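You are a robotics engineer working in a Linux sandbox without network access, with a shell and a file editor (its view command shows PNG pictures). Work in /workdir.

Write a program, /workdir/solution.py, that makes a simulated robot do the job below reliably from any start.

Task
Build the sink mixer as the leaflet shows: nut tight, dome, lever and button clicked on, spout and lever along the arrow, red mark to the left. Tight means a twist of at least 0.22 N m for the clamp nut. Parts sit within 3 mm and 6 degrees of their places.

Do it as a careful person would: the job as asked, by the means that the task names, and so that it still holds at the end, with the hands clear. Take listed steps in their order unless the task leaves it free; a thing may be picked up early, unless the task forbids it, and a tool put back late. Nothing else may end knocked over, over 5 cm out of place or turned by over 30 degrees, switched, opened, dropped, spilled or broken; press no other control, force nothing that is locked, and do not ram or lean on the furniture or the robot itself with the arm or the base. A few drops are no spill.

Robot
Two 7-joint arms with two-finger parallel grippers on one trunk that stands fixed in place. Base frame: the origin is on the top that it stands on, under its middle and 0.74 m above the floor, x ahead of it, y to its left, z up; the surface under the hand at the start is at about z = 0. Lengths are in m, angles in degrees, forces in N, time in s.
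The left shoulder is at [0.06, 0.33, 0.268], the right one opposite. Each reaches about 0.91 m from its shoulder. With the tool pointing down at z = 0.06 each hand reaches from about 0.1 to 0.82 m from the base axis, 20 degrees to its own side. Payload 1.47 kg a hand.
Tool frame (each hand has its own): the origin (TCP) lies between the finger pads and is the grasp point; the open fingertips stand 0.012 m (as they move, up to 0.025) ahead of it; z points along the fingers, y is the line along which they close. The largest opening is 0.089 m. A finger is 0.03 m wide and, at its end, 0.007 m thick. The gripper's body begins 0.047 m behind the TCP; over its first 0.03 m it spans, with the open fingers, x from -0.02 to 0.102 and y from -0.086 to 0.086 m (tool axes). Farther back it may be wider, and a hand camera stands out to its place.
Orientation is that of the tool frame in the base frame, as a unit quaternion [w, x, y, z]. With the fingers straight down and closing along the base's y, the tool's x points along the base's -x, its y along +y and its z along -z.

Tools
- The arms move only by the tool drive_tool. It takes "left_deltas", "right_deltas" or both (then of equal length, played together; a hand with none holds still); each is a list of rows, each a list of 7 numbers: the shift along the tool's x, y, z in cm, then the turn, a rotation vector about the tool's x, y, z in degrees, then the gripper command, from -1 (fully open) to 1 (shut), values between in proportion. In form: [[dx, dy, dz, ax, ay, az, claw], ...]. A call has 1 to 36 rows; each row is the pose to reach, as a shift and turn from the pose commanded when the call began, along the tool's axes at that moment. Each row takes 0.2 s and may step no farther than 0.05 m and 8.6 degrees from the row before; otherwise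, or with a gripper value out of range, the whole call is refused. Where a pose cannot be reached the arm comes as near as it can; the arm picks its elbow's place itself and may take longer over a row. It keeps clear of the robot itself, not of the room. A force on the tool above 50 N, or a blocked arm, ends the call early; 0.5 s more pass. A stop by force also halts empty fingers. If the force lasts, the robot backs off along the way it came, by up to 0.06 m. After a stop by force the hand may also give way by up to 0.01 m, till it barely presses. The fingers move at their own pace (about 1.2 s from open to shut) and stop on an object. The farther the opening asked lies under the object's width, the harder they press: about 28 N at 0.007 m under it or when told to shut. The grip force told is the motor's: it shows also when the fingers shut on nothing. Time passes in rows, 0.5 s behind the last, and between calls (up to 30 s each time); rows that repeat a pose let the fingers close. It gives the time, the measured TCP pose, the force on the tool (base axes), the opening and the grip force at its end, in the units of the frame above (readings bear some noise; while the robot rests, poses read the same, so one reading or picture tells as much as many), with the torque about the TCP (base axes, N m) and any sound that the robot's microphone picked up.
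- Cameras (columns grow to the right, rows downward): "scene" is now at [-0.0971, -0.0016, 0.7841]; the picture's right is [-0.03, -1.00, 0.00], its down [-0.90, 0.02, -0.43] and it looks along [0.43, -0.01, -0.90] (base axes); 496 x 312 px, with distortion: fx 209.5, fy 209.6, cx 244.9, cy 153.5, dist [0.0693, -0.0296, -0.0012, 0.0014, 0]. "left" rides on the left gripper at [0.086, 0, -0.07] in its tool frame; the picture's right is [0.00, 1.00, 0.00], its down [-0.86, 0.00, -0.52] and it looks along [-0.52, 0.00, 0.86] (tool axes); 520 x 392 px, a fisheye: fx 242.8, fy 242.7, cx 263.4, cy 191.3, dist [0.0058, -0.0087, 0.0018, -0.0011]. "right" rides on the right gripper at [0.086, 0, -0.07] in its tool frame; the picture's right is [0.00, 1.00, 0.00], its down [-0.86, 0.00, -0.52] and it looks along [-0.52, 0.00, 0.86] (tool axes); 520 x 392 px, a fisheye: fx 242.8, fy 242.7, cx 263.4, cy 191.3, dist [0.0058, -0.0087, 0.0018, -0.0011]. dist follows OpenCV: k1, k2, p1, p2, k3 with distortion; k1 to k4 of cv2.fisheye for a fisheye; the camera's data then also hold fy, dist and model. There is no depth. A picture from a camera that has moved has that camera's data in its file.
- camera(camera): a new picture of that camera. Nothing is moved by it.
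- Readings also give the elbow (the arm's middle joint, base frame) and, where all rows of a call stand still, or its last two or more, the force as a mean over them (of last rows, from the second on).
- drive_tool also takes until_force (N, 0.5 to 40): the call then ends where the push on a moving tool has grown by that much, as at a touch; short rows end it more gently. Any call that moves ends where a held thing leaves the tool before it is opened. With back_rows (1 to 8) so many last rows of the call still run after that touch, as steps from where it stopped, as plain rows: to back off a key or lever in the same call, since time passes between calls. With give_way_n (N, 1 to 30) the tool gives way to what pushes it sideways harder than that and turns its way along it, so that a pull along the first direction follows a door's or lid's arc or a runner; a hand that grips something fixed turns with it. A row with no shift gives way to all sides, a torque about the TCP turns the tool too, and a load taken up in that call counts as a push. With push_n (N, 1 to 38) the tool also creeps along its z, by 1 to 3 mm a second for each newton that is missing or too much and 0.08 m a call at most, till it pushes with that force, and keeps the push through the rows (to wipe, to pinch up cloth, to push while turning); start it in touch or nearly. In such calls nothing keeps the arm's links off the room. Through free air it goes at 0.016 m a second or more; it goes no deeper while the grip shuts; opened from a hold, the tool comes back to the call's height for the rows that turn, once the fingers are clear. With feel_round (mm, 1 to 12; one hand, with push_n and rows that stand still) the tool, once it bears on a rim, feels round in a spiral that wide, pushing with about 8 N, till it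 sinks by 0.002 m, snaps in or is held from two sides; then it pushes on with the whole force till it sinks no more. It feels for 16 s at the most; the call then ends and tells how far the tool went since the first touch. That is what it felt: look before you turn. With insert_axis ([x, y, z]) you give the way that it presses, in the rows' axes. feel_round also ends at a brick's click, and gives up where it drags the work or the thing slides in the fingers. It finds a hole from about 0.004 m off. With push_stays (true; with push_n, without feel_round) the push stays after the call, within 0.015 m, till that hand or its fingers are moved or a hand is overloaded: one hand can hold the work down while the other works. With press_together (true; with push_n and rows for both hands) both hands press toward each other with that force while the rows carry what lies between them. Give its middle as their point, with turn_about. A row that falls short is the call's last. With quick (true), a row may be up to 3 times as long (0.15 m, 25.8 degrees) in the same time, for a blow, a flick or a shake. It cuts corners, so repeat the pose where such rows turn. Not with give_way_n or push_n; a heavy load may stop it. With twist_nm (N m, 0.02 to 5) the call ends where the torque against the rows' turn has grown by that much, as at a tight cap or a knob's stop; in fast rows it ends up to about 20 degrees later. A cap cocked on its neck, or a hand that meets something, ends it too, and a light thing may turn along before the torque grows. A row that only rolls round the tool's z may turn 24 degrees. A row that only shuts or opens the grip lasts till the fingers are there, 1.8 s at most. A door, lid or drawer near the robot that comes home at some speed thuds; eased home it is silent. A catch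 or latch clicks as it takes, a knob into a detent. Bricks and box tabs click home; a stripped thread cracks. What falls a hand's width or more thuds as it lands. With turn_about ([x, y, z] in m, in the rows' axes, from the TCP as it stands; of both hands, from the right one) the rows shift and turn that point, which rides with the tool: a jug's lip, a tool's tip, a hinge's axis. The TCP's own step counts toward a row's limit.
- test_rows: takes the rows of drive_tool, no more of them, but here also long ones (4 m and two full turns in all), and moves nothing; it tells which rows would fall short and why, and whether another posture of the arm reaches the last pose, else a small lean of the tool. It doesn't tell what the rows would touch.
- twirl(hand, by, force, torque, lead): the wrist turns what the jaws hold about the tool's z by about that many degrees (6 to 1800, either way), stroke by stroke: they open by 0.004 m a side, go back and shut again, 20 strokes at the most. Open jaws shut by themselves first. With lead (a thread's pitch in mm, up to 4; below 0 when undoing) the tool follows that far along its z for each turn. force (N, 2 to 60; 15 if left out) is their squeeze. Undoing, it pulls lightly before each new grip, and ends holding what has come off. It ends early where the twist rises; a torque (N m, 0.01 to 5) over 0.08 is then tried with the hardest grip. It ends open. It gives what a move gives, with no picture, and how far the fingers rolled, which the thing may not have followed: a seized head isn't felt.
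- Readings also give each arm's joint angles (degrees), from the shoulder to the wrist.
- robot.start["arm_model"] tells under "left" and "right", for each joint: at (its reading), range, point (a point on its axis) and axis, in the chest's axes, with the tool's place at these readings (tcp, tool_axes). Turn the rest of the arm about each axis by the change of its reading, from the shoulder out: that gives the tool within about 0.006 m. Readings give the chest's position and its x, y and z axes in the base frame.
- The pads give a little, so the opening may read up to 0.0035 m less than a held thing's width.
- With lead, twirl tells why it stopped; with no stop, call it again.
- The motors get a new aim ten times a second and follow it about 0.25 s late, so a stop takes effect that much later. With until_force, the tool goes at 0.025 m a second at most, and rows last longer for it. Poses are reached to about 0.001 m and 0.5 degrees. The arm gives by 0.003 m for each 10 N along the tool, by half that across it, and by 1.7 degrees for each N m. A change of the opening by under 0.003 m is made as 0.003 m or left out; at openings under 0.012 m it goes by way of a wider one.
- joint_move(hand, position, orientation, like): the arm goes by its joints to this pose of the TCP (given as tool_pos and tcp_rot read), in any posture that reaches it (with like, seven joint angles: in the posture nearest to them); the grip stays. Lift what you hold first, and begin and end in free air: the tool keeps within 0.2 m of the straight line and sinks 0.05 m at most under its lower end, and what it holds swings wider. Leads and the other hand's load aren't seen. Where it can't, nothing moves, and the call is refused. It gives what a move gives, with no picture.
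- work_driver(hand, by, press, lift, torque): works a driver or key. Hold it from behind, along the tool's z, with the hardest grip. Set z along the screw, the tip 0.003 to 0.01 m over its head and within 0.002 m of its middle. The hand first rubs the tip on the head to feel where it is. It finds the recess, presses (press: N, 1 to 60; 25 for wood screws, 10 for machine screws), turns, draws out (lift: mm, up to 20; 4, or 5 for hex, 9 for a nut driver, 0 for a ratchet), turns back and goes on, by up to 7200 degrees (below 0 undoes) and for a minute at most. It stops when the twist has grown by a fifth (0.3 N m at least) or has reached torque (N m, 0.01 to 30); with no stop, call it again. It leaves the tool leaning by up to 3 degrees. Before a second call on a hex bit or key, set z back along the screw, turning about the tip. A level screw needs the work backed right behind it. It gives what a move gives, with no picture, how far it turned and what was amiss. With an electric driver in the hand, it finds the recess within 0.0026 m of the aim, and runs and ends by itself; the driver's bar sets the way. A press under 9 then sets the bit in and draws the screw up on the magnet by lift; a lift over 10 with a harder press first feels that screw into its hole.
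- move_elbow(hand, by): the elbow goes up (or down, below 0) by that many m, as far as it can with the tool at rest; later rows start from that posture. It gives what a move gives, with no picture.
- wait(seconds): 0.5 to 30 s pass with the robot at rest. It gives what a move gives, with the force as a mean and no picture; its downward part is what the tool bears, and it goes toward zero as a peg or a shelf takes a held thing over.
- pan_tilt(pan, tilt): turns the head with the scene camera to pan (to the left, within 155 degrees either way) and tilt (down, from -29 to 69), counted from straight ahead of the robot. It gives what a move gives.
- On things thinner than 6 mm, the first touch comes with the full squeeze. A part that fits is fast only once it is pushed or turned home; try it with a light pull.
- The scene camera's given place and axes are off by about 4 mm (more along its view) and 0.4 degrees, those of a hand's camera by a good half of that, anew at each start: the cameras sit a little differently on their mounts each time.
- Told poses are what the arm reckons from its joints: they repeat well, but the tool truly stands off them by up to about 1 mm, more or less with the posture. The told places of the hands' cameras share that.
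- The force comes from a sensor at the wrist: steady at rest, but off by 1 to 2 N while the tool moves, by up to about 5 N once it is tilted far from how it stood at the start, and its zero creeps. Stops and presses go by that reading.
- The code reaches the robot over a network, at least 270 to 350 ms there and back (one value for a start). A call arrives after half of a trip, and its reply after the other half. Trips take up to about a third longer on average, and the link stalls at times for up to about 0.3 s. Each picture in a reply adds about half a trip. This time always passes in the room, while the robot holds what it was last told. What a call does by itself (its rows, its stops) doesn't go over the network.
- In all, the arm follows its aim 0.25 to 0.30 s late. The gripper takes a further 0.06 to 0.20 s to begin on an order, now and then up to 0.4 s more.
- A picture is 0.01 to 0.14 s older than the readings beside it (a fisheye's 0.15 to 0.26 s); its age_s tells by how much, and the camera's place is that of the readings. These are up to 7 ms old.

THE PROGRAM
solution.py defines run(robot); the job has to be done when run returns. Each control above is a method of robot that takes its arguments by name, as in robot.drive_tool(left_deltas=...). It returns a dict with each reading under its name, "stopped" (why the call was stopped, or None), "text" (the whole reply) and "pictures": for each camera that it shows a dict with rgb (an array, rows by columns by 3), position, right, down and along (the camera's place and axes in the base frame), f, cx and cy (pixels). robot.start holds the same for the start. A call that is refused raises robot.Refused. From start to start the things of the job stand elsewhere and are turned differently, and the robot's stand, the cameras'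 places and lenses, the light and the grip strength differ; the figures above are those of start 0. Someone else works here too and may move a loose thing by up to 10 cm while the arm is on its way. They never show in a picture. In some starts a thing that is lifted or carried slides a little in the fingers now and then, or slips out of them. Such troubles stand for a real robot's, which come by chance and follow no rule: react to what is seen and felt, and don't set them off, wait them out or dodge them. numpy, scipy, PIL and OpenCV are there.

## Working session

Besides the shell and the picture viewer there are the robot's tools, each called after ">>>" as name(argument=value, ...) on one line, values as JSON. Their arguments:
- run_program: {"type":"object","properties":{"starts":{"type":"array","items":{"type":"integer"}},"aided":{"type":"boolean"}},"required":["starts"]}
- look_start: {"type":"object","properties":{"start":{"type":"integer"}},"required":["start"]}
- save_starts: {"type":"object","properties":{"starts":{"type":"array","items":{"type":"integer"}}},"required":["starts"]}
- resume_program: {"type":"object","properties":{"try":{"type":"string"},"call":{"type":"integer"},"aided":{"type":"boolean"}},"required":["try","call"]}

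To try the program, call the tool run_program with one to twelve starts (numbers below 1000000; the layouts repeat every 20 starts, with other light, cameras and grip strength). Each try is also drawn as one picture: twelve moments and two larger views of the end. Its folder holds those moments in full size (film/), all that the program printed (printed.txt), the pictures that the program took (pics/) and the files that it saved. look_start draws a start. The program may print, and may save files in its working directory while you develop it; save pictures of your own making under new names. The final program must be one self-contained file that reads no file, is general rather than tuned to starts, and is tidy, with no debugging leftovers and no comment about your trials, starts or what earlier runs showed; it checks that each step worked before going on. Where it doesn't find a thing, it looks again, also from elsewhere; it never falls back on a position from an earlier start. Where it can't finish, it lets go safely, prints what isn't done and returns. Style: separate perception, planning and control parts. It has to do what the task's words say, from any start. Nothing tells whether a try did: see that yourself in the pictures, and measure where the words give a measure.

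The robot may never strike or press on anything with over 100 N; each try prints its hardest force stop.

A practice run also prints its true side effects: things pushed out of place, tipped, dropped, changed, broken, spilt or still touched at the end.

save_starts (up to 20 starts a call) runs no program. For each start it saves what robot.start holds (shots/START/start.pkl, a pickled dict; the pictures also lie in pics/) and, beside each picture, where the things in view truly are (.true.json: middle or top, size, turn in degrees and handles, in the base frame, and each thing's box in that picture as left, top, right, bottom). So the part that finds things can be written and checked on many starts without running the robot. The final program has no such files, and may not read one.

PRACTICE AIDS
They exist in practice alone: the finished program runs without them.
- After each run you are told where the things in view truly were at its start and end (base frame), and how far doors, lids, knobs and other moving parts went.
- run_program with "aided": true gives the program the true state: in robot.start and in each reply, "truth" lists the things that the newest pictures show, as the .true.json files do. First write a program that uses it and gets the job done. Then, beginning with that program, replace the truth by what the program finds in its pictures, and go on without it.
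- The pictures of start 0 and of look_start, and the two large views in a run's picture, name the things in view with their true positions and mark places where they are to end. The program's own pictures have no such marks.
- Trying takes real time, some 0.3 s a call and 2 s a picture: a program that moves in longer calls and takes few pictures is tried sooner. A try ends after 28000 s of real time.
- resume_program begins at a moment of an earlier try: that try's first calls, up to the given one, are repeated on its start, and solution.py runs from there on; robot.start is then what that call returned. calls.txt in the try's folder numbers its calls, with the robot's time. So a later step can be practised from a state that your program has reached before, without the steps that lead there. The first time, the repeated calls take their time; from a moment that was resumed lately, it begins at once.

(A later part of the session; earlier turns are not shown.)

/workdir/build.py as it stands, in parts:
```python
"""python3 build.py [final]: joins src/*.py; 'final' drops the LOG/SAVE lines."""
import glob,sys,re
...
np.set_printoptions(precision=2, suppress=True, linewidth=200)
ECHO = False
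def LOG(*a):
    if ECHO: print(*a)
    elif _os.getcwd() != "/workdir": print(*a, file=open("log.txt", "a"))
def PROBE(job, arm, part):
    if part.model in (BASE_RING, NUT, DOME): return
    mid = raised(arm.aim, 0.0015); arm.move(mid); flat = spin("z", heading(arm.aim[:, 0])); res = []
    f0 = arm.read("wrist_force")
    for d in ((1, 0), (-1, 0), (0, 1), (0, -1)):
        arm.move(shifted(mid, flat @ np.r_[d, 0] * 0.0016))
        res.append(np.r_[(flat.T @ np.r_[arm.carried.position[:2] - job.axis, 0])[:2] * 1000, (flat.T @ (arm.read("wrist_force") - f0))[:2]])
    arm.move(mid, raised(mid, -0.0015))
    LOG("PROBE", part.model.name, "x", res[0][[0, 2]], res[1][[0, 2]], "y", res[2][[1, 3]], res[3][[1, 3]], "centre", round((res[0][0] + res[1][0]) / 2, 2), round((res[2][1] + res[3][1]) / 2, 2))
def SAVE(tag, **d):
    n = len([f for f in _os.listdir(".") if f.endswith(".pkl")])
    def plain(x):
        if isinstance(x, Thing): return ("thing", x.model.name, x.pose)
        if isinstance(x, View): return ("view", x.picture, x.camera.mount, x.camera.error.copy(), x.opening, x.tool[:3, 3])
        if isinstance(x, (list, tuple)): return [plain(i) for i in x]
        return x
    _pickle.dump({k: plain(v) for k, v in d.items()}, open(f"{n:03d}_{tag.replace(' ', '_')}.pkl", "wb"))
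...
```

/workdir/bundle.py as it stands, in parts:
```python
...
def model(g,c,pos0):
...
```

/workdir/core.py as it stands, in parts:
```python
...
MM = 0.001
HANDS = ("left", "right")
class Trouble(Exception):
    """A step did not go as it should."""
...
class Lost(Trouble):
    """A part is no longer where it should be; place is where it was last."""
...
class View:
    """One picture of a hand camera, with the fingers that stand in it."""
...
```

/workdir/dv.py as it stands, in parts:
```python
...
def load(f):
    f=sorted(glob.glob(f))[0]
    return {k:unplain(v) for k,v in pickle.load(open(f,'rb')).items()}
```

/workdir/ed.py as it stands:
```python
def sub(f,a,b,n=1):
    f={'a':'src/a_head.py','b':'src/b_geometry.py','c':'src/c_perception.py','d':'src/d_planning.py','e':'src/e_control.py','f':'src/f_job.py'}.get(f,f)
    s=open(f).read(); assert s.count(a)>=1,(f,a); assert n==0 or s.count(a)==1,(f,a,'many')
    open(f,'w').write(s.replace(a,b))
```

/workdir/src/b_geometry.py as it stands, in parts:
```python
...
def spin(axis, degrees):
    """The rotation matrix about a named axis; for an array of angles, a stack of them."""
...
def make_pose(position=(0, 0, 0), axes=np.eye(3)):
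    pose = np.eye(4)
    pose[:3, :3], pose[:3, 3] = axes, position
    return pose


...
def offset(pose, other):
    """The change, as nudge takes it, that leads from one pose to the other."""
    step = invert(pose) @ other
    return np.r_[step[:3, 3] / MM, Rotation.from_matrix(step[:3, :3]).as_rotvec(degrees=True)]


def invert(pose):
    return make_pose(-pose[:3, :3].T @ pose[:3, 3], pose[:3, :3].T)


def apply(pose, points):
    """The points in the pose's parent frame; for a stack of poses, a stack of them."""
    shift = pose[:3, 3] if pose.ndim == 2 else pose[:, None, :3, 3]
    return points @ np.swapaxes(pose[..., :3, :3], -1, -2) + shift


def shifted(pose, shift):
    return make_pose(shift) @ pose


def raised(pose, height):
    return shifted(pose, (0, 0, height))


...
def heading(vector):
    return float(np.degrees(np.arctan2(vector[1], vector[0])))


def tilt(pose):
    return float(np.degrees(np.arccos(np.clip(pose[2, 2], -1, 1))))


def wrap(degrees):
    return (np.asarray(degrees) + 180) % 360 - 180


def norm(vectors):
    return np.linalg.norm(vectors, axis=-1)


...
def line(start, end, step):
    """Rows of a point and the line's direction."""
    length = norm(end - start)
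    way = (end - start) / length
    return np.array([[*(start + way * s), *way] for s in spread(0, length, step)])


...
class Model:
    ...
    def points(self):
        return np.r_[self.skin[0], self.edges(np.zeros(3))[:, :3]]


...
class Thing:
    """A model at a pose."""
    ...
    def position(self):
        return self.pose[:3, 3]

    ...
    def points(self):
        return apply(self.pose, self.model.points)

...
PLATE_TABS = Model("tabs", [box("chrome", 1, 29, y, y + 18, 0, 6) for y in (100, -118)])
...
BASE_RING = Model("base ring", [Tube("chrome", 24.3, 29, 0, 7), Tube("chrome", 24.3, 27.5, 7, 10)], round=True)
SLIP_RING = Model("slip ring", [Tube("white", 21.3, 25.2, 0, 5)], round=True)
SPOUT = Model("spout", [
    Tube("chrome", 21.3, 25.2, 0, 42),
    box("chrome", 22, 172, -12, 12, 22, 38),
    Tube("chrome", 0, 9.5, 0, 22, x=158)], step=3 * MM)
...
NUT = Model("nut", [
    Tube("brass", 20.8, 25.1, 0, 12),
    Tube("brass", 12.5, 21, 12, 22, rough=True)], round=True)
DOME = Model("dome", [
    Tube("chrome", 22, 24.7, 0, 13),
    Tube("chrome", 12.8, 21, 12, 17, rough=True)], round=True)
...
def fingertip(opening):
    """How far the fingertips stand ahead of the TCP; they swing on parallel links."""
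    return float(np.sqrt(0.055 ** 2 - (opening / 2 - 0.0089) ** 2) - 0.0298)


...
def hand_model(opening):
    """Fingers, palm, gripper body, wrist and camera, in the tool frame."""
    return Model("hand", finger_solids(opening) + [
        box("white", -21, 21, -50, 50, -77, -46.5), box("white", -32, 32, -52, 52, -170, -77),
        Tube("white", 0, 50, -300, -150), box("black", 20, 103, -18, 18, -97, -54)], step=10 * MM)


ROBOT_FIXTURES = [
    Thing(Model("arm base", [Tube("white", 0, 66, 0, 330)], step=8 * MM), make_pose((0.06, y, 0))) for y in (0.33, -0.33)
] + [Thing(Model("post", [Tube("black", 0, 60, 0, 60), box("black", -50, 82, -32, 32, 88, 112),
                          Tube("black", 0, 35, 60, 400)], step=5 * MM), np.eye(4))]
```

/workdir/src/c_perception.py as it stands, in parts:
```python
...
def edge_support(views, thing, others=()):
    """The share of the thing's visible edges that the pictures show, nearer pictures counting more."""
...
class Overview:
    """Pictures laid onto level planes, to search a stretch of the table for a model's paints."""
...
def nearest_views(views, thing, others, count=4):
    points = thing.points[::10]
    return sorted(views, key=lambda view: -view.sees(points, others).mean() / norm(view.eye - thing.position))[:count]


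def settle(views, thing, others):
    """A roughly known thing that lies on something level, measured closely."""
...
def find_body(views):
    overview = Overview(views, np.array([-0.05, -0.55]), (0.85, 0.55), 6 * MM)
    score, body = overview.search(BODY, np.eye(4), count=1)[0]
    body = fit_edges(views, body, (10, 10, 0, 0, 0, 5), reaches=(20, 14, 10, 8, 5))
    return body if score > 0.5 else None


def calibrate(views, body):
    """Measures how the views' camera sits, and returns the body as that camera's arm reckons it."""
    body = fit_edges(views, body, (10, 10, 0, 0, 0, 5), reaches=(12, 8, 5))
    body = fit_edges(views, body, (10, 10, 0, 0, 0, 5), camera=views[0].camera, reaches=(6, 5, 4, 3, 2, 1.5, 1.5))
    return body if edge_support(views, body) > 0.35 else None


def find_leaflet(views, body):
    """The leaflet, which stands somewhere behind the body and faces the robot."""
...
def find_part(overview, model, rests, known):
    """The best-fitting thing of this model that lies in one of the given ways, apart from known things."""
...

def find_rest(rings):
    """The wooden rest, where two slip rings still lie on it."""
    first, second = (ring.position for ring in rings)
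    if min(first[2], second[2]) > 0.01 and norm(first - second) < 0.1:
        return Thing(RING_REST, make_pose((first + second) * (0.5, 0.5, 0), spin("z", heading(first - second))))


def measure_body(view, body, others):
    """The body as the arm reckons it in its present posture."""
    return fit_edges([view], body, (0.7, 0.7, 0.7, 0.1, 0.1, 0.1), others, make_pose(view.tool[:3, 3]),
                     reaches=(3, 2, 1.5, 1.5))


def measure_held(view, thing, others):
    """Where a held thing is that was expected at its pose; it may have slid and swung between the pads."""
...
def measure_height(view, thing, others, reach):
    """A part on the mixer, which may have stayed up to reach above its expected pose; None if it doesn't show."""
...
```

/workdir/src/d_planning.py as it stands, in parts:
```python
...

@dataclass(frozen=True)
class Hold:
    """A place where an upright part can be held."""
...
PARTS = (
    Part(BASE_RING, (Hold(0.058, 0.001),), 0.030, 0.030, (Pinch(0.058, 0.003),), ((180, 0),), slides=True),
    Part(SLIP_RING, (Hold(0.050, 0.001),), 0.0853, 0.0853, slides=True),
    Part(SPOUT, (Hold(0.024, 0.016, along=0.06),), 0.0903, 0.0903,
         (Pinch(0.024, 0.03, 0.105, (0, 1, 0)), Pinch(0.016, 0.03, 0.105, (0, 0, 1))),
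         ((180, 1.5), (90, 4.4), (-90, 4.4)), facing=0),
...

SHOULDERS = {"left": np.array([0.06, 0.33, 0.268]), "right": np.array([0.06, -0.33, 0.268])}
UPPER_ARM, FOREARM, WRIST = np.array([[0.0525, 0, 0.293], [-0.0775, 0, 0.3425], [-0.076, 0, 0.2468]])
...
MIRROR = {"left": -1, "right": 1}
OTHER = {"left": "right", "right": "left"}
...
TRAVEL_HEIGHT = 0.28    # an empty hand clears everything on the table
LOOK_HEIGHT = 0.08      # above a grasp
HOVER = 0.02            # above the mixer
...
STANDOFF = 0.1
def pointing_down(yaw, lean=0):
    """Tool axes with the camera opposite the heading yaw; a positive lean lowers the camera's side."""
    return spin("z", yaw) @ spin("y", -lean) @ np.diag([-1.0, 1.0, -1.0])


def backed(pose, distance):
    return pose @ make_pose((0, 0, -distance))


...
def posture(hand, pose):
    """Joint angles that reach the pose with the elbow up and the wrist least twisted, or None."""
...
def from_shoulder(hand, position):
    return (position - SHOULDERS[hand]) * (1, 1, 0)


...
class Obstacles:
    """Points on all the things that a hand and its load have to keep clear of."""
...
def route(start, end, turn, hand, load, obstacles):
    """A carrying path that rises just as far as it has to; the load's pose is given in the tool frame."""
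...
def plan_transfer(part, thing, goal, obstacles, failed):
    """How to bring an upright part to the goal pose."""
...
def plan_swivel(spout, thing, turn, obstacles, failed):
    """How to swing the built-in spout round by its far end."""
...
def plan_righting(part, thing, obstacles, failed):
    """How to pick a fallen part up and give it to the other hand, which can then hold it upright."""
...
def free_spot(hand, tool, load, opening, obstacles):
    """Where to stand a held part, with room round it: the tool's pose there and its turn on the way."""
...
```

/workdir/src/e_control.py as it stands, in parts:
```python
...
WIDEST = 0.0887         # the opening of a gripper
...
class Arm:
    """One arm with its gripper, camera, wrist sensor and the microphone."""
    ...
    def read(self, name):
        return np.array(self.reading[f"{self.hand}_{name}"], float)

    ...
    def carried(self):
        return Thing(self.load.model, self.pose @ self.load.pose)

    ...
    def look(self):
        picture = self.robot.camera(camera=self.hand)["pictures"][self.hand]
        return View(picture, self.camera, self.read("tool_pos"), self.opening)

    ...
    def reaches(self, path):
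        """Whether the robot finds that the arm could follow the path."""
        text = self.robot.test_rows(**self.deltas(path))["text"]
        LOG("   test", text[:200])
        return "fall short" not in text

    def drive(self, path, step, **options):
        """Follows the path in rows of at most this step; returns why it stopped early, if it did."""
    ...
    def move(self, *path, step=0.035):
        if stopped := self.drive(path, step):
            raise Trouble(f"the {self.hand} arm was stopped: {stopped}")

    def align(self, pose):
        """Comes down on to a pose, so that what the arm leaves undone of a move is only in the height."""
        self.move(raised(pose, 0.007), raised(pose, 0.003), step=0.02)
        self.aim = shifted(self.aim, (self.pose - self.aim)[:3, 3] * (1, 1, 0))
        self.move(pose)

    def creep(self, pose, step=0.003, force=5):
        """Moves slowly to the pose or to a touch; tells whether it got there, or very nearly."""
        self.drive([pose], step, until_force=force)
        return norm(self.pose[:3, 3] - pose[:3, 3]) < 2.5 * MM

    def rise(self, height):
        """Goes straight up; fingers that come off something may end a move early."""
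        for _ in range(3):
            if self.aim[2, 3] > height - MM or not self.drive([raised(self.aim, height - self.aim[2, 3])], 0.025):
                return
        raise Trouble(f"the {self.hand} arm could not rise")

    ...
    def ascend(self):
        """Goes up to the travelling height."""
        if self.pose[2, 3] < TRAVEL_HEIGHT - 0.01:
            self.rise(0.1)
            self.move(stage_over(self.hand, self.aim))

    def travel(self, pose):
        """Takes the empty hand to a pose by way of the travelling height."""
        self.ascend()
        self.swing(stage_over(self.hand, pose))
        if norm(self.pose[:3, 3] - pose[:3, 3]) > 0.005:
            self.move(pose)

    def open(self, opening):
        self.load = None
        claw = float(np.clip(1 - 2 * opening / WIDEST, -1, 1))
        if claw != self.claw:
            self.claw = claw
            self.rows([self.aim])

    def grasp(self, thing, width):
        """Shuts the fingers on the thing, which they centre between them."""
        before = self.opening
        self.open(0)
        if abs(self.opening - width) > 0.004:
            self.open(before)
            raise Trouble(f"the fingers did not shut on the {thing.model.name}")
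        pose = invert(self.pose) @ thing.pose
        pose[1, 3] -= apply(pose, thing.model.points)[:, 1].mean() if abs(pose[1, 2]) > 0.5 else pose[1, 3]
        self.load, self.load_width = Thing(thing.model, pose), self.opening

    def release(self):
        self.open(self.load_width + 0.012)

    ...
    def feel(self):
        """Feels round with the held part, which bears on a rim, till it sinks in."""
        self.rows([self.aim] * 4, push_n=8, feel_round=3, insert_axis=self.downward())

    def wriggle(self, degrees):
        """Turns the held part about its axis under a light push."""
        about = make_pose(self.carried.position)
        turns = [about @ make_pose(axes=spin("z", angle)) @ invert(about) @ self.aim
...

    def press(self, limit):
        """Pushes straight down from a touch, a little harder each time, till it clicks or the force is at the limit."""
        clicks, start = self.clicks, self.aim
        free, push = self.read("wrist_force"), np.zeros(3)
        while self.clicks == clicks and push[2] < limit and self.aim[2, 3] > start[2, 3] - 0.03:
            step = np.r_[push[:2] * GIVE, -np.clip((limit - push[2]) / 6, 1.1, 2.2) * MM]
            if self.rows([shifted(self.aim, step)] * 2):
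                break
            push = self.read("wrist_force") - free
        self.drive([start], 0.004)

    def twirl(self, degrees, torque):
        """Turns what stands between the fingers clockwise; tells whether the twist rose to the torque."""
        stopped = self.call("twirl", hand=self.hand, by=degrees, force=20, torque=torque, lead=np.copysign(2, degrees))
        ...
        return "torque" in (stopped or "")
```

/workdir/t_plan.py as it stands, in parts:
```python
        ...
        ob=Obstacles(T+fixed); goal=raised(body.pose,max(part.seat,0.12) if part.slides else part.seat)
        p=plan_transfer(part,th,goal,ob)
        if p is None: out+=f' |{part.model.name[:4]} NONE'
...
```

```bash
cd /workdir && python3 - <<'E'
from ed import sub
d=open('src/d_planning.py').read()
i=d.index('@dataclass(frozen=True)\nclass Hold'); j=d.index('SHOULDERS = {')
parts=d[i:j]
open('src/d_planning.py','w').write(d[:i]+d[j:].rstrip()+'\n\n\n')
b=open('src/b_geometry.py').read().rstrip()+'\n\n\n'
open('src/b_geometry.py','w').write(b+parts.rstrip()+'\n\n\n')
e=open('src/e_control.py').read().rstrip()+'\n\n\n'
open('src/e_control.py','w').write(e)

sub('e','''    def grasp(self, thing, width):
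        """Shuts the fingers on the thing, which they centre between them."""
        before = self.opening
        self.open(0)
        if abs(self.opening - width) > 0.004:
            self.open(before)
            raise Trouble(f"the fingers did not shut on the {thing.model.name}")
        pose = invert(self.pose) @ thing.pose
        pose[1, 3] -= apply(pose, thing.model.points)[:, 1].mean() if abs(pose[1, 2]) > 0.5 else pose[1, 3]
''','''    def grasp(self, thing, transfer):
        """Shuts the fingers on the thing, which they centre between them."""
        self.open(0)
        if abs(self.opening - transfer.width) > 0.004:
            self.open(transfer.opening)
            raise Trouble(f"the fingers did not shut on the {thing.model.name}")
        pose = invert(self.pose) @ thing.pose
        pose[1, 3] -= (pose @ transfer.grip)[1, 3]
''')

c=open('src/c_perception.py').read()
i=c.index('def find_rest(rings)')
c=c.rstrip()+'''


def rests(part, levels, fallen=False):
    """The poses in which the part can lie on these levels."""
    ways = [spin("y", pitch) @ spin("x", roll) for roll, pitch in ((0, 0), *(part.falls if fallen else ()))]
    return [make_pose((0, 0, level - (part.model.points @ axes[2]).min()), axes) for level in levels for axes in ways]


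class Scene:
    """What is known of the table."""

    def __init__(self):
        self.bodies = {}        # for each arm, the mixer's body as that arm reckons it
        self.fixtures = list(ROBOT_FIXTURES)
        self.loose = {}         # the parts that are still to be built in
        self.built = {}         # the parts on the mixer, with their poses in the body's frame

    def mixer(self, hand="left", without=None):
        body = self.bodies[hand]
        return [body] + [Thing(part.model, body.pose @ pose) for part, pose in self.built.items() if part is not without]

    def others(self, part, hand="left"):
        """Everything on the table but the part."""
        loose = [thing for other, thing in self.loose.items() if other is not part]
        return self.mixer(hand, part) + self.fixtures + loose

    def top(self, without=None):
        """The height of the mixer's highest point."""
        return max(thing.points[:, 2].max() for thing in self.mixer(without=without))

    def mount(self, part, height, yaw=0):
        self.loose.pop(part, None)
        self.built[part] = make_pose((0, 0, height), spin("z", yaw))

    def overview(self, views):
        return Overview(views, np.array([-0.1, -0.75]), (0.85, 0.75), 3 * MM, self.mixer() + self.fixtures)

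    def take_stock(self, views):
        """Finds the parts as they were laid out, the largest first."""
        overview = self.overview(views)
        for part in sorted(PARTS, key=lambda part: -len(part.model.points) * part.model.step ** 2):
            ways = rests(part, (0.018, 0) if part.model is SLIP_RING else (0,))
            if thing := find_part(overview, part.model, ways, self.others(part)):
                self.loose[part] = thing
        rings = [thing for thing in self.loose.values() if thing.model is SLIP_RING]
        if len(rings) == 2 and (rest := find_rest(rings)):
            self.fixtures.append(rest)

    def follow(self, part, view, hand):
        """Measures a loose part anew from close by; tells whether it is still where it was."""
        before, others = self.loose.pop(part), self.others(part, hand)
        middle = before.points[:, :2].mean(0)
        reach = norm(before.points[:, :2] - middle).max() + 0.12
        overview = Overview([view], middle - reach, middle + reach, 2.5 * MM, self.mixer(hand))
        thing = find_again([view], before, others)
        if not thing:
            level = shifted(before.pose, before.position * (-1, -1, 0))
            thing = find_part(overview, part.model, [level, *rests(part, (0,))][:1 + (level[2, 3] > MM)], others)
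        SAVE("look " + part.model.name, view=view, thing=thing, before=before, others=others)
        if not thing:
            raise Lost(f"the {part.model.name} is no longer where it was seen", before.position)
        self.loose[part] = thing
        change = offset(before.pose, thing.pose)
        LOG("closely", part.model.name, change)
        return norm(change[:3]) < 6 and norm(change[3:]) < 12

    def recover(self, part, views):
        """Looks for a part that may have fallen, after seeing which of the others are still in their places."""
        overview = self.overview(views)
        self.loose.pop(part, None)
        moved = [other for other, thing in self.loose.items() if not find_again(views, thing, self.others(other))]
        LOG("moved", [other.model.name for other in moved])
        for missing in (*moved, part):
            ways = rests(missing, (0, 0.015, 0.03), fallen=True)
            if thing := find_part(overview, missing.model, ways, self.others(missing)):
                self.loose[missing] = thing
        SAVE("search " + part.model.name, views=views, thing=self.loose.get(part), others=self.others(part))


'''
c=c.replace('''def find_rest(rings)''','''def find_again(views, thing, others):
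    """The thing measured anew, if it still lies about where it did."""
    thing = settle(views, thing, others)
    support = edge_support(nearest_views(views, thing, others), thing, others)
    LOG("again", thing.model.name, round(support, 2))
    return thing if support > 0.36 else None


def find_rest(rings)''')
open('src/c_perception.py','w').write(c)
E
cat > src/f_job.py <<'E'
# ======================================================================================
# The job
# ======================================================================================

NUT_TORQUE = 0.33       # N m; the nut is tight from 0.22 on
PRESS_LIMIT = 47        # N
ATTEMPTS = 10           # for each part
SURVEY = ((0.44, 0.27, 0), (0.34, 0.30, 90), (0.33, 0.22, 180), (0.30, 0.08, -90))  # x, y and heading, for the left
SPOUT_PART = next(part for part in PARTS if part.model is SPOUT)


class Job:
    """The steps that build the mixer."""

    def __init__(self, robot):
        self.arms = {hand: Arm(robot, hand) for hand in HANDS}
        self.arm = self.arms["left"]    # the one at work
        self.scene = Scene()
        self.axis = None                # the column's place as the arm at work last saw it
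        self.failed = []                # grasps that did not work: the hand and its pose
        self.done = []
        self.surveys = 0

    def use(self, hand):
        """Puts one arm to work, with the other out of its way."""
        self.park(self.arms[OTHER[hand]])
        self.arm = self.arms[hand]
        return self.arm

    def park(self, arm):
        side = -MIRROR[arm.hand]
        pose = make_pose((0.3, side * 0.5, TRAVEL_HEIGHT + 0.04), pointing_down(side * 150))
        if norm(arm.pose[:3, 3] - pose[:3, 3]) > 0.02:
            arm.travel(pose)

    # Looking

    def survey(self):
        """Pictures of the whole table, from other places each time."""
        views, shift, swing = [], *((0, 0), (0.04, 35), (-0.02, -35))[self.surveys % 3]
        self.surveys += 1
        for hand in HANDS:
            arm, side = self.use(hand), -MIRROR[hand]
            arm.open(WIDEST)
            for x, y, yaw in SURVEY:
                place = x + shift, side * (y + shift), TRAVEL_HEIGHT
                poses = [make_pose(place, pointing_down(side * (yaw + swing + more))) for more in (0, 20)]
                arm.travel(next(pose for pose in poses if posture(hand, pose) is not None))
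                views.append(arm.look())
        return views

    def look_round(self, hand, place):
        """Four pictures from all sides, with the hand at this place."""
        arm, views = self.use(hand), []
        arm.open(WIDEST)
        first = heading(from_shoulder(hand, place)) - MIRROR[hand] * 45
        for quarter in range(4):
            pose = make_pose(place, pointing_down(first - MIRROR[hand] * 90 * quarter))
            (arm.move if quarter else arm.travel)(pose)
            views.append(arm.look())
        return views

    def study(self):
        """Finds the body, measures both cameras against it, and finds what else is on the table."""
        scene, views = self.scene, []
        while not (body := views and find_body(views)):
            if self.surveys == 3:
                raise Trouble("the mixer's body was not found")
            views += self.survey()
        for hand in HANDS[::-1]:
            views += self.look_round(hand, body.position + (0, 0, 0.21))
            scene.bodies[hand] = calibrate([view for view in views if view.camera is self.arm.camera], body)
            if not scene.bodies[hand]:
                raise Trouble(f"the {hand} camera could not measure the mixer's body")
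            LOG("body", hand, scene.bodies[hand].position * 1000, heading(scene.bodies[hand].pose[:, 0]), self.arm.camera.error)
        leaflet = find_leaflet(views, body)
        scene.fixtures += [Thing(PLATE_TABS, scene.bodies["left"].pose)] + ([leaflet] if leaflet else [])
        SAVE("study", views=views, bodies=list(scene.bodies.values()), leaflet=leaflet)
        scene.take_stock(views)

    def search(self, part):
        """Looks all over the table for a part."""
        body = self.scene.bodies["left"]
        views = self.survey() + self.look_round("right", body.position + (0, 0, self.scene.top() + 0.06))
        self.scene.recover(part, views)
        if part not in self.scene.loose:
            raise Trouble(f"the {part.model.name} was not found")

    # Picking up and putting down

    def plan(self, part):
        """How to take a loose part; the spout is swung aside if it is in the way."""
        scene, thing = self.scene, self.scene.loose[part]

        def attempt():
            obstacles = Obstacles(scene.others(part))
            if tilt(thing.pose) > 30:
                return plan_righting(part, thing, obstacles, self.failed)
            goal = raised(scene.bodies["left"].pose, max(part.seat, 0.13) if part.slides else part.seat)
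            return plan_transfer(part, thing, goal, obstacles, self.failed)

        transfer = attempt()
        if SPOUT_PART in self.done and (not transfer or transfer.cost > 14):
            aside = -np.copysign(50, apply(invert(scene.bodies["left"].pose), thing.position)[1])
            pose = scene.built[SPOUT_PART]
            scene.mount(SPOUT_PART, SPOUT_PART.home, aside)
            freer, scene.built[SPOUT_PART] = attempt(), pose
            if freer and (not transfer or freer.cost < transfer.cost - 4):
                self.swivel(aside)
                transfer = freer
        if not transfer:
            self.failed.clear()
            raise Trouble(f"there is no room to grasp the {part.model.name}")
        LOG("plan", part.model.name, transfer.hand, "yaw", round(heading(-(thing.pose @ transfer.grip)[:, 0])), "lean", round(np.degrees(np.arcsin(-(thing.pose @ transfer.grip)[2, 0]))), "turn", round(transfer.turn), "cost", round(transfer.cost, 1))
        return transfer

    def approach(self, part, transfer):
        """Brings the open fingers to just above the part; tells whether it is still there and within reach."""
        arm, scene = self.use(transfer.hand), self.scene
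        grasp = scene.loose[part].pose @ transfer.grip
        arm.open(transfer.opening)
        arm.travel(raised(grasp, LOOK_HEIGHT))
        if not scene.follow(part, arm.look(), arm.hand) or not arm.reaches(transfer.path):
            return False
        thing = scene.loose[part]
        grasp = thing.pose @ transfer.grip
        tips = Thing(hand_model(transfer.opening), grasp).points[:, 2].min()
        arm.move(raised(grasp, thing.points[:, 2].max() - tips + 0.012))
        return scene.follow(part, arm.look(), arm.hand)

    def pick(self, part):
        """Grasps a loose part; returns the plan for it."""
        for _ in range(5):
            transfer = self.plan(part)
            self.failed.append((transfer.hand, self.scene.loose[part].pose @ transfer.grip))
            if self.approach(part, transfer):
                break
        else:
            raise Trouble(f"the {part.model.name} could not be reached")
        thing = self.scene.loose[part]
        if not self.arm.creep(thing.pose @ transfer.grip, step=0.005):
            raise Trouble(f"the fingers met something on their way to the {part.model.name}")
        self.arm.grasp(thing, transfer)
        self.failed.pop()
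        del self.scene.loose[part]
        return transfer

    def carry(self, part, end, turn):
        """Carries the held part till the tool is at the end pose, turning by about so much on the way."""
        arm = self.arm
        turn += float(wrap(heading(end[:, 1]) - heading(arm.aim[:, 1]) - turn))
        obstacles = Obstacles(self.scene.others(part))
        arm.move(*route(arm.aim, end, turn, hand_model(arm.load_width), arm.load, obstacles), step=0.025)

    def set_down(self, part):
        """Stands the held part on a free place on the table."""
        arm, obstacles = self.arm, Obstacles(self.scene.others(part))
        end, turn = free_spot(arm.hand, arm.aim, arm.load, arm.load_width + 0.012, obstacles)
        self.carry(part, raised(end, 0.02), turn)
        arm.creep(raised(end, -0.012), step=0.002, force=3)
        self.scene.loose[part] = Thing(part.model, end @ arm.load.pose)
        arm.release()
        arm.rise(0.12)

    def hand_over(self, part, transfer):
        """Gives a fallen part to the other hand, which turns it upright."""
        giver, taker, relay = self.arm, self.arms[transfer.relay.hand], transfer.relay
        giver.ascend()
        giver.swing(transfer.meeting @ transfer.grip)
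        self.see_load(part, [])
        taker.open(relay.opening)
        taker.swing(backed(giver.carried.pose @ relay.grip, STANDOFF))
        taker.move(backed(giver.carried.pose @ relay.grip, 0.04))
        SAVE("meet " + part.model.name, view=taker.look(), thing=giver.carried)
        if not taker.creep(giver.carried.pose @ relay.grip):
            raise Trouble(f"the hands met when passing the {part.model.name}")
        taker.grasp(giver.carried, relay)
        self.arm = taker
        giver.release()
        giver.move(backed(giver.aim, STANDOFF))
        self.park(giver)
        side = -MIRROR[taker.hand]
        taker.swing(make_pose((0.4, side * 0.2, TRAVEL_HEIGHT), pointing_down(side * 150)))

    # Work on the mixer

    def see_load(self, part, others):
        """Measures how the part sits in the fingers; returns the view."""
        view = self.arm.look()
        expected = Thing(part.model, view.tool @ self.arm.load.pose)
        held = measure_held(view, expected, others)
        SAVE("held " + part.model.name, view=view, expected=expected, thing=held, others=others)
        if not held:
            raise Trouble(f"the {part.model.name} does not show in the hand")
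        self.arm.load = Thing(part.model, invert(view.tool) @ held.pose)
        return view

    def see_axis(self, view, others):
        body, *parts = self.scene.mixer(self.arm.hand)
        body = measure_body(view, body, [*parts, *others])
        self.axis = apply(body.pose, np.array([0, 0, self.scene.top()]))[:2]

    def tool_for(self, part, height):
        """The tool's pose that holds the part upright on the mixer's axis, turned as it has to go in."""
        arm = self.arm
        yaw = heading((arm.carried.pose if part.model.round else self.scene.bodies[arm.hand].pose)[:, 0])
        return make_pose(np.r_[self.axis, height], spin("z", yaw)) @ invert(arm.load.pose)

    def fetch(self, part):
        """Brings a part over the mixer, upright."""
        if part not in self.scene.loose:
            self.search(part)
        transfer = self.pick(part)
        if transfer.relay:
            self.hand_over(part, transfer)
            self.set_down(part)
            transfer = self.pick(part)
        place = self.scene.bodies[transfer.hand].position + (0, 0, self.scene.top() + HOVER)
        upright = spin("z", heading(self.arm.carried.pose[:, 0]) + transfer.turn)
        self.carry(part, make_pose(place, upright) @ invert(self.arm.load.pose), transfer.turn)

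    def aim(self, part):
        """Measures the held part and the column in one picture, and brings the two into line."""
        for gap in (0.012, 0.004):
            self.see_axis(self.see_load(part, self.scene.mixer(self.arm.hand)), [self.arm.carried])
            LOG("axis", (self.axis - self.scene.bodies[self.arm.hand].position[:2]) * 1000, "held off", (self.arm.carried.position[:2] - self.axis) * 1000)
            self.arm.align(self.tool_for(part, self.scene.top() + gap))

    def insert(self, part):
        """Lowers the held part on to its seat, or as far as the hand can follow it, and lets go."""
        def stuck():
            LOG("inserted", part.model.name, "short", round((arm.carried.position[2] - depth) * 1000, 1), "M", arm.read("moment"))
            return arm.carried.position[2] > depth + 0.003

        arm, obstacles = self.arm, Obstacles(self.scene.mixer(self.arm.hand))
        for attempt in range(4):
            self.aim(part)
            depth, hand = part.seat, hand_model(arm.load_width + 0.012)
            while part.slides and depth < 0.135 and obstacles.gap(Thing(hand, self.tool_for(part, depth))) < 0.004:
                depth += 0.002
            arm.creep(self.tool_for(part, depth - 0.001), step=0.002, force=8)
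            if attempt and stuck():
                arm.feel()
            for degrees in (6, -12) if attempt > 1 and not part.model.round else ():
                if stuck():
                    arm.wriggle(degrees)
            if not stuck():
                PROBE(self, arm, part)  # dev
                self.scene.mount(part, part.seat)
                return arm.release()
            SAVE("stuck " + part.model.name, view=arm.look(), thing=arm.carried, others=self.scene.mixer(arm.hand))
            arm.move(raised(arm.aim, self.scene.top() + HOVER - arm.carried.position[2]), step=0.005)
        raise Trouble(f"the {part.model.name} did not go on")

    def inspect(self, part):
        """Measures a part on the mixer from above; returns its pose in the body's frame."""
        arm, scene = self.arm, self.scene
        arm.rise(scene.top() + 0.04)
        arm.open(WIDEST)
        view, mixer = arm.look(), scene.mixer(arm.hand, part)
        expected = Thing(part.model, mixer[0].pose @ scene.built[part])
        thing = measure_height(view, expected, mixer, max(0.01, scene.top(part) - part.home))
        SAVE("check " + part.model.name, view=view, expected=expected, thing=thing, others=mixer)
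        if not thing:
            del scene.built[part]
            raise Lost(f"the {part.model.name} does not show on the mixer", expected.position)
        return invert(mixer[0].pose) @ thing.pose

    def take_back(self, part, pose, why):
        """Counts a part on the mixer as loose again, so that it is built in anew."""
        del self.scene.built[part]
        self.scene.loose[part] = Thing(part.model, self.scene.bodies[self.arm.hand].pose @ pose)
        raise Trouble(f"the {part.model.name} {why}")

    def over_axis(self, opening, height):
        """Brings the upright, empty hand on to the mixer's axis; returns its pose with the fingertips at this height."""
        arm = self.arm
        pose = make_pose(np.r_[self.axis, height + fingertip(opening)], pointing_down(heading(-arm.pose[:, 0])))
        arm.move(raised(pose, arm.pose[2, 3] - pose[2, 3]))
        arm.open(opening)
        return pose

    def screw(self, part):
        """Turns the nut till it is tight; tells whether it is."""
        pose = self.over_axis(0.062, part.seat + 0.003)
        self.arm.align(raised(pose, 0.025))
        return self.arm.creep(pose, step=0.005) and any(self.arm.twirl(360, NUT_TORQUE) for _ in range(6))

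    def click(self, part):
        """Presses a part down with the fingertips; tells whether it clicked."""
        pose = self.over_axis(part.press, part.seat + part.model.points[:, 2].max())
        self.arm.align(raised(pose, 0.008))
        self.arm.creep(raised(pose, -0.006), step=0.002)
        return self.arm.press(PRESS_LIMIT)

    def fasten(self, part, clicks):
        """Sees that the part sits right, and screws it tight or clicks it on."""
        pose = self.inspect(part)
        if pose[2, 3] > part.seat + 0.0035:
            self.take_back(part, pose, "sits too high")
        if part.model is NUT and not self.screw(part):
            self.take_back(part, self.inspect(part), "did not come tight")
        if part.press is not None and self.arm.clicks == clicks and not (self.click(part) or self.click(part)):
            self.take_back(part, self.inspect(part), "did not click")
        self.scene.mount(part, part.home)
        if part.home != part.seat:
            self.inspect(part)

    def swivel(self, yaw):
        """Swings the spout to this heading from the arrow."""
        scene = self.scene
        turn = yaw - heading(scene.built[SPOUT_PART][:, 0])
        spout = Thing(SPOUT, scene.bodies["left"].pose @ scene.built[SPOUT_PART])
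        transfer = plan_swivel(SPOUT_PART, spout, turn, Obstacles(scene.others(SPOUT_PART)), ())
        if not transfer:
            raise Trouble("there is no room to swing the spout")
        arm = self.use(transfer.hand)
        arm.open(transfer.opening)
        arm.travel(raised(transfer.path[0], 0.05))
        if not arm.creep(transfer.path[0], step=0.005):
            raise Trouble("the fingers met something on their way to the spout")
        arm.open(0.028)
        arm.move(*transfer.path)
        scene.mount(SPOUT_PART, SPOUT_PART.home, yaw)
        arm.open(transfer.opening)
        arm.rise(scene.top() + 0.04)

    def build_in(self, part):
        """One step of the leaflet, begun anew whenever something goes wrong."""
        self.failed = []
        for _ in range(ATTEMPTS):
            try:
                if self.arm.load:
                    self.set_down(part)
                if part not in self.scene.built:
                    self.fetch(part)
                    clicks = self.arm.clicks
                    self.insert(part)
                self.fasten(part, clicks)
                return self.done.append(part)
            except Trouble as trouble:
                print(f"Trying again, as {trouble}.")
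                LOG("TROUBLE", trouble)
                if _ > 3: break  # dev
        raise Trouble(f"the {part.model.name} could not be built in")

    def build(self):
        self.study()
        for part in PARTS:
            self.build_in(part)
        if abs(heading(self.scene.built[SPOUT_PART][:, 0])) > 2:
            self.swivel(0)


def run(robot):
    job = Job(robot)
    try:
        job.build()
        for arm in job.arms.values():
            job.park(arm)
    except Trouble as trouble:
        print(f"Stopped: {trouble}.")
    left = [part.model.name for part in PARTS if part not in job.done]
    print(f"Not done: {', '.join(left)}." if left else "The mixer is built.")
E
python3 - <<'E'
from ed import sub
sub('e','''        self.drive([start], 0.004)

''','''        self.drive([start], 0.004)
        return self.clicks > clicks

''')
sub('build.py','def PROBE(job, arm, part):\n    if part.model in (BASE_RING, NUT, DOME): return','def PROBE(job, arm, part):\n    if part.model in (BASE_RING, NUT, DOME) or not PROBING: return')
sub('build.py','ECHO = False','ECHO = False\nPROBING = True')
sub('t_plan.py','goal,ob)','goal,ob,())')
E
python3 build.py sol && python3 t_plan.py
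```

```text
 0 |base l y150 l25 t0 c9 |slip l y-90 l-0 t0 c3 |spou l y-0 l-0 t87 c4 |slip l y-90 l-0 t0 c3 |cart r y180 l-0 t80 c6 |nut r y-120 l-0 t0 c4 |dome r y-15 l25 t0 c7 |leve r y-0 l-0 t16 c3 |butt r y-30 l-0 t-108 c5 15s
 1 |base r y15 l-0 t0 c4 |slip l y-90 l15 t45 c8 |spou l y-0 l-0 t-81 c4 |slip l y-90 l-0 t0 c3 |cart l y180 l-0 t-171 c6 |nut r y60 l15 t0 c8 |dome r y-120 l-0 t0 c5 |leve r y-0 l-0 t-75 c4 |butt r y-30 l-0 t93 c3 15s
 2 |base r y-30 l-0 t0 c4 |slip l y-90 l-0 t0 c4 |spou l y-0 l-0 t-155 c5 |slip l y-90 l-0 t0 c7 |cart l y180 l-0 t3 c7 |nut r y-45 l-0 t0 c3 |dome l y-0 l-0 t0 c3 |leve r y-0 l-0 t10 c4 |butt r y-30 l-0 t-95 c5 15s
 3 |base l y-105 l25 t0 c12 |slip l y-90 l-0 t0 c5 |spou r y-0 l-0 t90 c5 |slip l y-90 l-0 t0 c3 |cart r y105 l-0 t-81 c12 |nut r y15 l25 t0 c11 |dome r y135 l-0 t0 c3 |leve r y-0 l-0 t-79 c4 |butt r y-15 l-0 t-150 c5 14s
 5 |base l y105 l-0 t0 c3 |slip l y-75 l25 t0 c11 |spou l y-0 l-0 t72 c5 |slip l y-90 l15 t0 c8 |cart r y180 l-15 t1 c8 |nut r y-165 l15 t0 c7 |dome NONE |leve r y-0 l-0 t-164 c12 |butt r y180 l-0 t52 c3 16s
 6 |base l y135 l15 t0 c5 |slip l y-75 l15 t0 c8 |spou r y-0 l-0 t-98 c5 |slip l y-90 l-0 t90 c5 |cart r y-90 l15 t-164 c15 |nut r y-75 l25 t0 c9 |dome l y135 l-0 t0 c4 |leve r y-0 l-0 t-111 c4 |butt r y-0 l15 t20 c6 21s
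 7 |base l y-60 l-0 t0 c3 |slip l y-75 l25 t0 c8 |spou l y-0 l-0 t-102 c4 |slip l y-90 l-0 t0 c3 |cart r y-120 l25 t-306 c32 |nut r y15 l15 t0 c5 |dome r y-120 l15 t0 c6 |leve r y15 l-0 t-28 c5 |butt r y90 l15 t97 c7 17s
 9 |base r y-120 l-0 t0 c3 |slip l y-90 l-0 t0 c3 |spou l y-0 l-0 t19 c4 |slip r y90 l-0 t-45 c5 |cart l y-150 l-0 t-52 c8 |nut r y120 l25 t0 c7 |dome r y-75 l-0 t45 c3 |leve r y30 l-0 t169 c9 |butt r y-30 l-0 t-93 c5 15s
12 |base r y-120 l-0 t0 c2 |slip l y-90 l-0 t0 c3 |spou l y-0 l-0 t112 c4 |slip l y-90 l-0 t0 c3 |cart l y-165 l-0 t-154 c6 |nut r y-15 l15 t0 c6 |dome r y135 l-0 t0 c3 |leve r y-0 l-0 t90 c3 |butt r y-45 l15 t-93 c7 16s
13 |base l y180 l15 t45 c7 |slip l y90 l-0 t0 c3 |spou l y-0 l-0 t-99 c4 |slip l y-90 l-0 t0 c4 |cart NONE |nut r y180 l25 t0 c10 |dome r y-75 l-0 t0 c3 |leve l y30 l-0 t154 c9 |butt r y90 l15 t68 c7 16s
16 |base l y-15 l-0 t0 c3 |slip l y-90 l-0 t0 c4 |spou l y-0 l-0 t-81 c4 |slip l y-90 l-0 t0 c2 |cart r y180 l-0 t108 c5 |nut r y-135 l15 t0 c6 |dome r y-75 l-0 t0 c4 |leve r y15 l-0 t150 c5 |butt r y-15 l-0 t34 c3 16s
19 |base l y-30 l-0 t0 c3 |slip l y45 l15 t0 c8 |spou l y-0 l-0 t-114 c5 |slip l y30 l25 t0 c11 |cart r y180 l-0 t255 c6 |nut r y165 l15 t0 c9 |dome r y150 l-0 t0 c2 |leve r y-0 l-0 t-99 c5 |butt r y180 l-0 t125 c4 16s
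 4 |base r y-75 l25 t0 c8 |slip l y30 l15 t-45 c9 |spou l y-0 l-0 t-80 c5 |slip l y-30 l15 t0 c8 |cart l y180 l-0 t-208 c6 |nut r y-90 l25 t0 c9 |dome r y60 l25 t0 c8 |leve r y-0 l-0 t-121 c4 |butt r y165 l15 t172 c9 17s
```

```bash
cd /workdir && python3 - <<'E'
from ed import sub
sub('e','''        picture = self.robot.camera(camera=self.hand)["pictures"][self.hand]
        return View(picture, self.camera, self.read("tool_pos"), self.opening)
''','''        reply = self.robot.camera(camera=self.hand)
        reply["pictures"][self.hand]["truth"] = reply.get("truth")  # dev
        return View(reply["pictures"][self.hand], self.camera, self.read("tool_pos"), self.opening)
''')
E
python3 build.py sol
```

```text
(no output)
```

>>> run_program(starts=[5,13], aided=true)

```text
start 5: the program ran to its end; ended at 165 s after 68 calls; force stops 0; side effects: none; picture: runs/043_start5/film.png
truly, at the start (base frame, m): base ring middle [0.461, 0.152, 0.005], turned -139.0 degrees; slip ring middle [0.216, 0.333, 0.021], turned -63.0 degrees; swivel spout middle [0.493, 0.309, 0.021], turned -162.0 degrees; slip ring middle [0.257, 0.253, 0.021], turned -63.0 degrees; tap cartridge middle [0.22, -0.186, 0.033], turned -91.0 degrees; clamp nut middle [0.24, -0.279, 0.011], turned 99.0 degrees; dome cover middle [0.229, -0.036, 0.008], turned 9.0 degrees; tap lever middle [0.431, -0.146, 0.014], turned 74.0 degrees; index button middle [0.403, -0.376, 0.008], turned -142.0 degrees; mixer leaflet middle [0.647, -0.06, 0.133], turned -85.0 degrees; ring rest middle [0.236, 0.293, 0.012], turned -63.0 degrees
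truly, at the end (base frame, m): base ring middle [0.36, 0.0, 0.035], turned -149.0 degrees; slip ring middle [0.216, 0.333, 0.021], turned -63.0 degrees; swivel spout middle [0.493, 0.309, 0.021], turned -162.0 degrees; slip ring middle [0.257, 0.253, 0.021], turned -63.0 degrees; tap cartridge middle [0.22, -0.186, 0.033], turned -91.0 degrees; clamp nut middle [0.24, -0.279, 0.011], turned 99.0 degrees; dome cover middle [0.229, -0.036, 0.008], turned 9.0 degrees; tap lever middle [0.431, -0.146, 0.014], turned 74.0 degrees; index button middle [0.403, -0.376, 0.008], turned -142.0 degrees; mixer leaflet middle [0.647, -0.06, 0.133], turned -85.0 degrees; ring rest middle [0.236, 0.293, 0.012], turned -63.0 degrees
Trying again, as the base ring sits too high.
Trying again, as there is no room to grasp the base ring.
Trying again, as there is no room to grasp the base ring.
Trying again, as there is no room to grasp the base ring.
Trying again, as there is no room to grasp the base ring.
Stopped: the base ring could not be built in.
Not done: base ring, slip ring, spout, slip ring, cartridge, nut, dome, lever, button.

start 13: the program ran to its end; ended at 1159 s after 575 calls; force stops 2, the hardest at 50 N; side effects: none; picture: runs/043_start13/film.png
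truly, at the start (base frame, m): base ring middle [0.172, 0.169, 0.005], turned 52.0 degrees; slip ring middle [0.333, 0.385, 0.021], turned -102.0 degrees; swivel spout middle [0.441, 0.274, 0.021], turned 9.0 degrees; slip ring middle [0.315, 0.297, 0.021], turned -102.0 degrees; tap cartridge middle [0.13, 0.028, 0.033], turned 60.0 degrees; clamp nut middle [0.072, -0.2, 0.011], turned 166.0 degrees; dome cover middle [0.392, -0.22, 0.008], turned -48.0 degrees; tap lever middle [0.424, -0.077, 0.014], turned 116.0 degrees; index button middle [0.238, -0.213, 0.008], turned -158.0 degrees; ring rest middle [0.324, 0.341, 0.012], turned -102.0 degrees; mixer leaflet middle [0.609, 0.05, 0.133], turned -90.0 degrees
truly, at the end (base frame, m): base ring middle [0.31, 0.05, 0.035], turned 55.0 degrees; slip ring middle [0.31, 0.05, 0.135], turned -151.0 degrees; swivel spout middle [0.262, 0.106, 0.11], turned -139.0 degrees; clamp nut middle [0.31, 0.05, 0.15], turned 174.0 degrees; dome cover middle [0.31, 0.05, 0.159], turned -49.0 degrees; tap lever middle [0.269, 0.052, 0.183], turned -92.0 degrees; index button middle [0.312, 0.052, 0.2], turned -96.0 degrees; mixer leaflet middle [0.609, 0.05, 0.133], turned -90.0 degrees; ring rest middle [0.324, 0.341, 0.012], turned -102.0 degrees
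Trying again, as the button did not click.
Trying again, as the button did not click.
Trying again, as the button is no longer where it was seen.
Trying again, as the button was not found.
Trying again, as the button was not found.
Stopped: the button could not be built in.
Not done: button.
```

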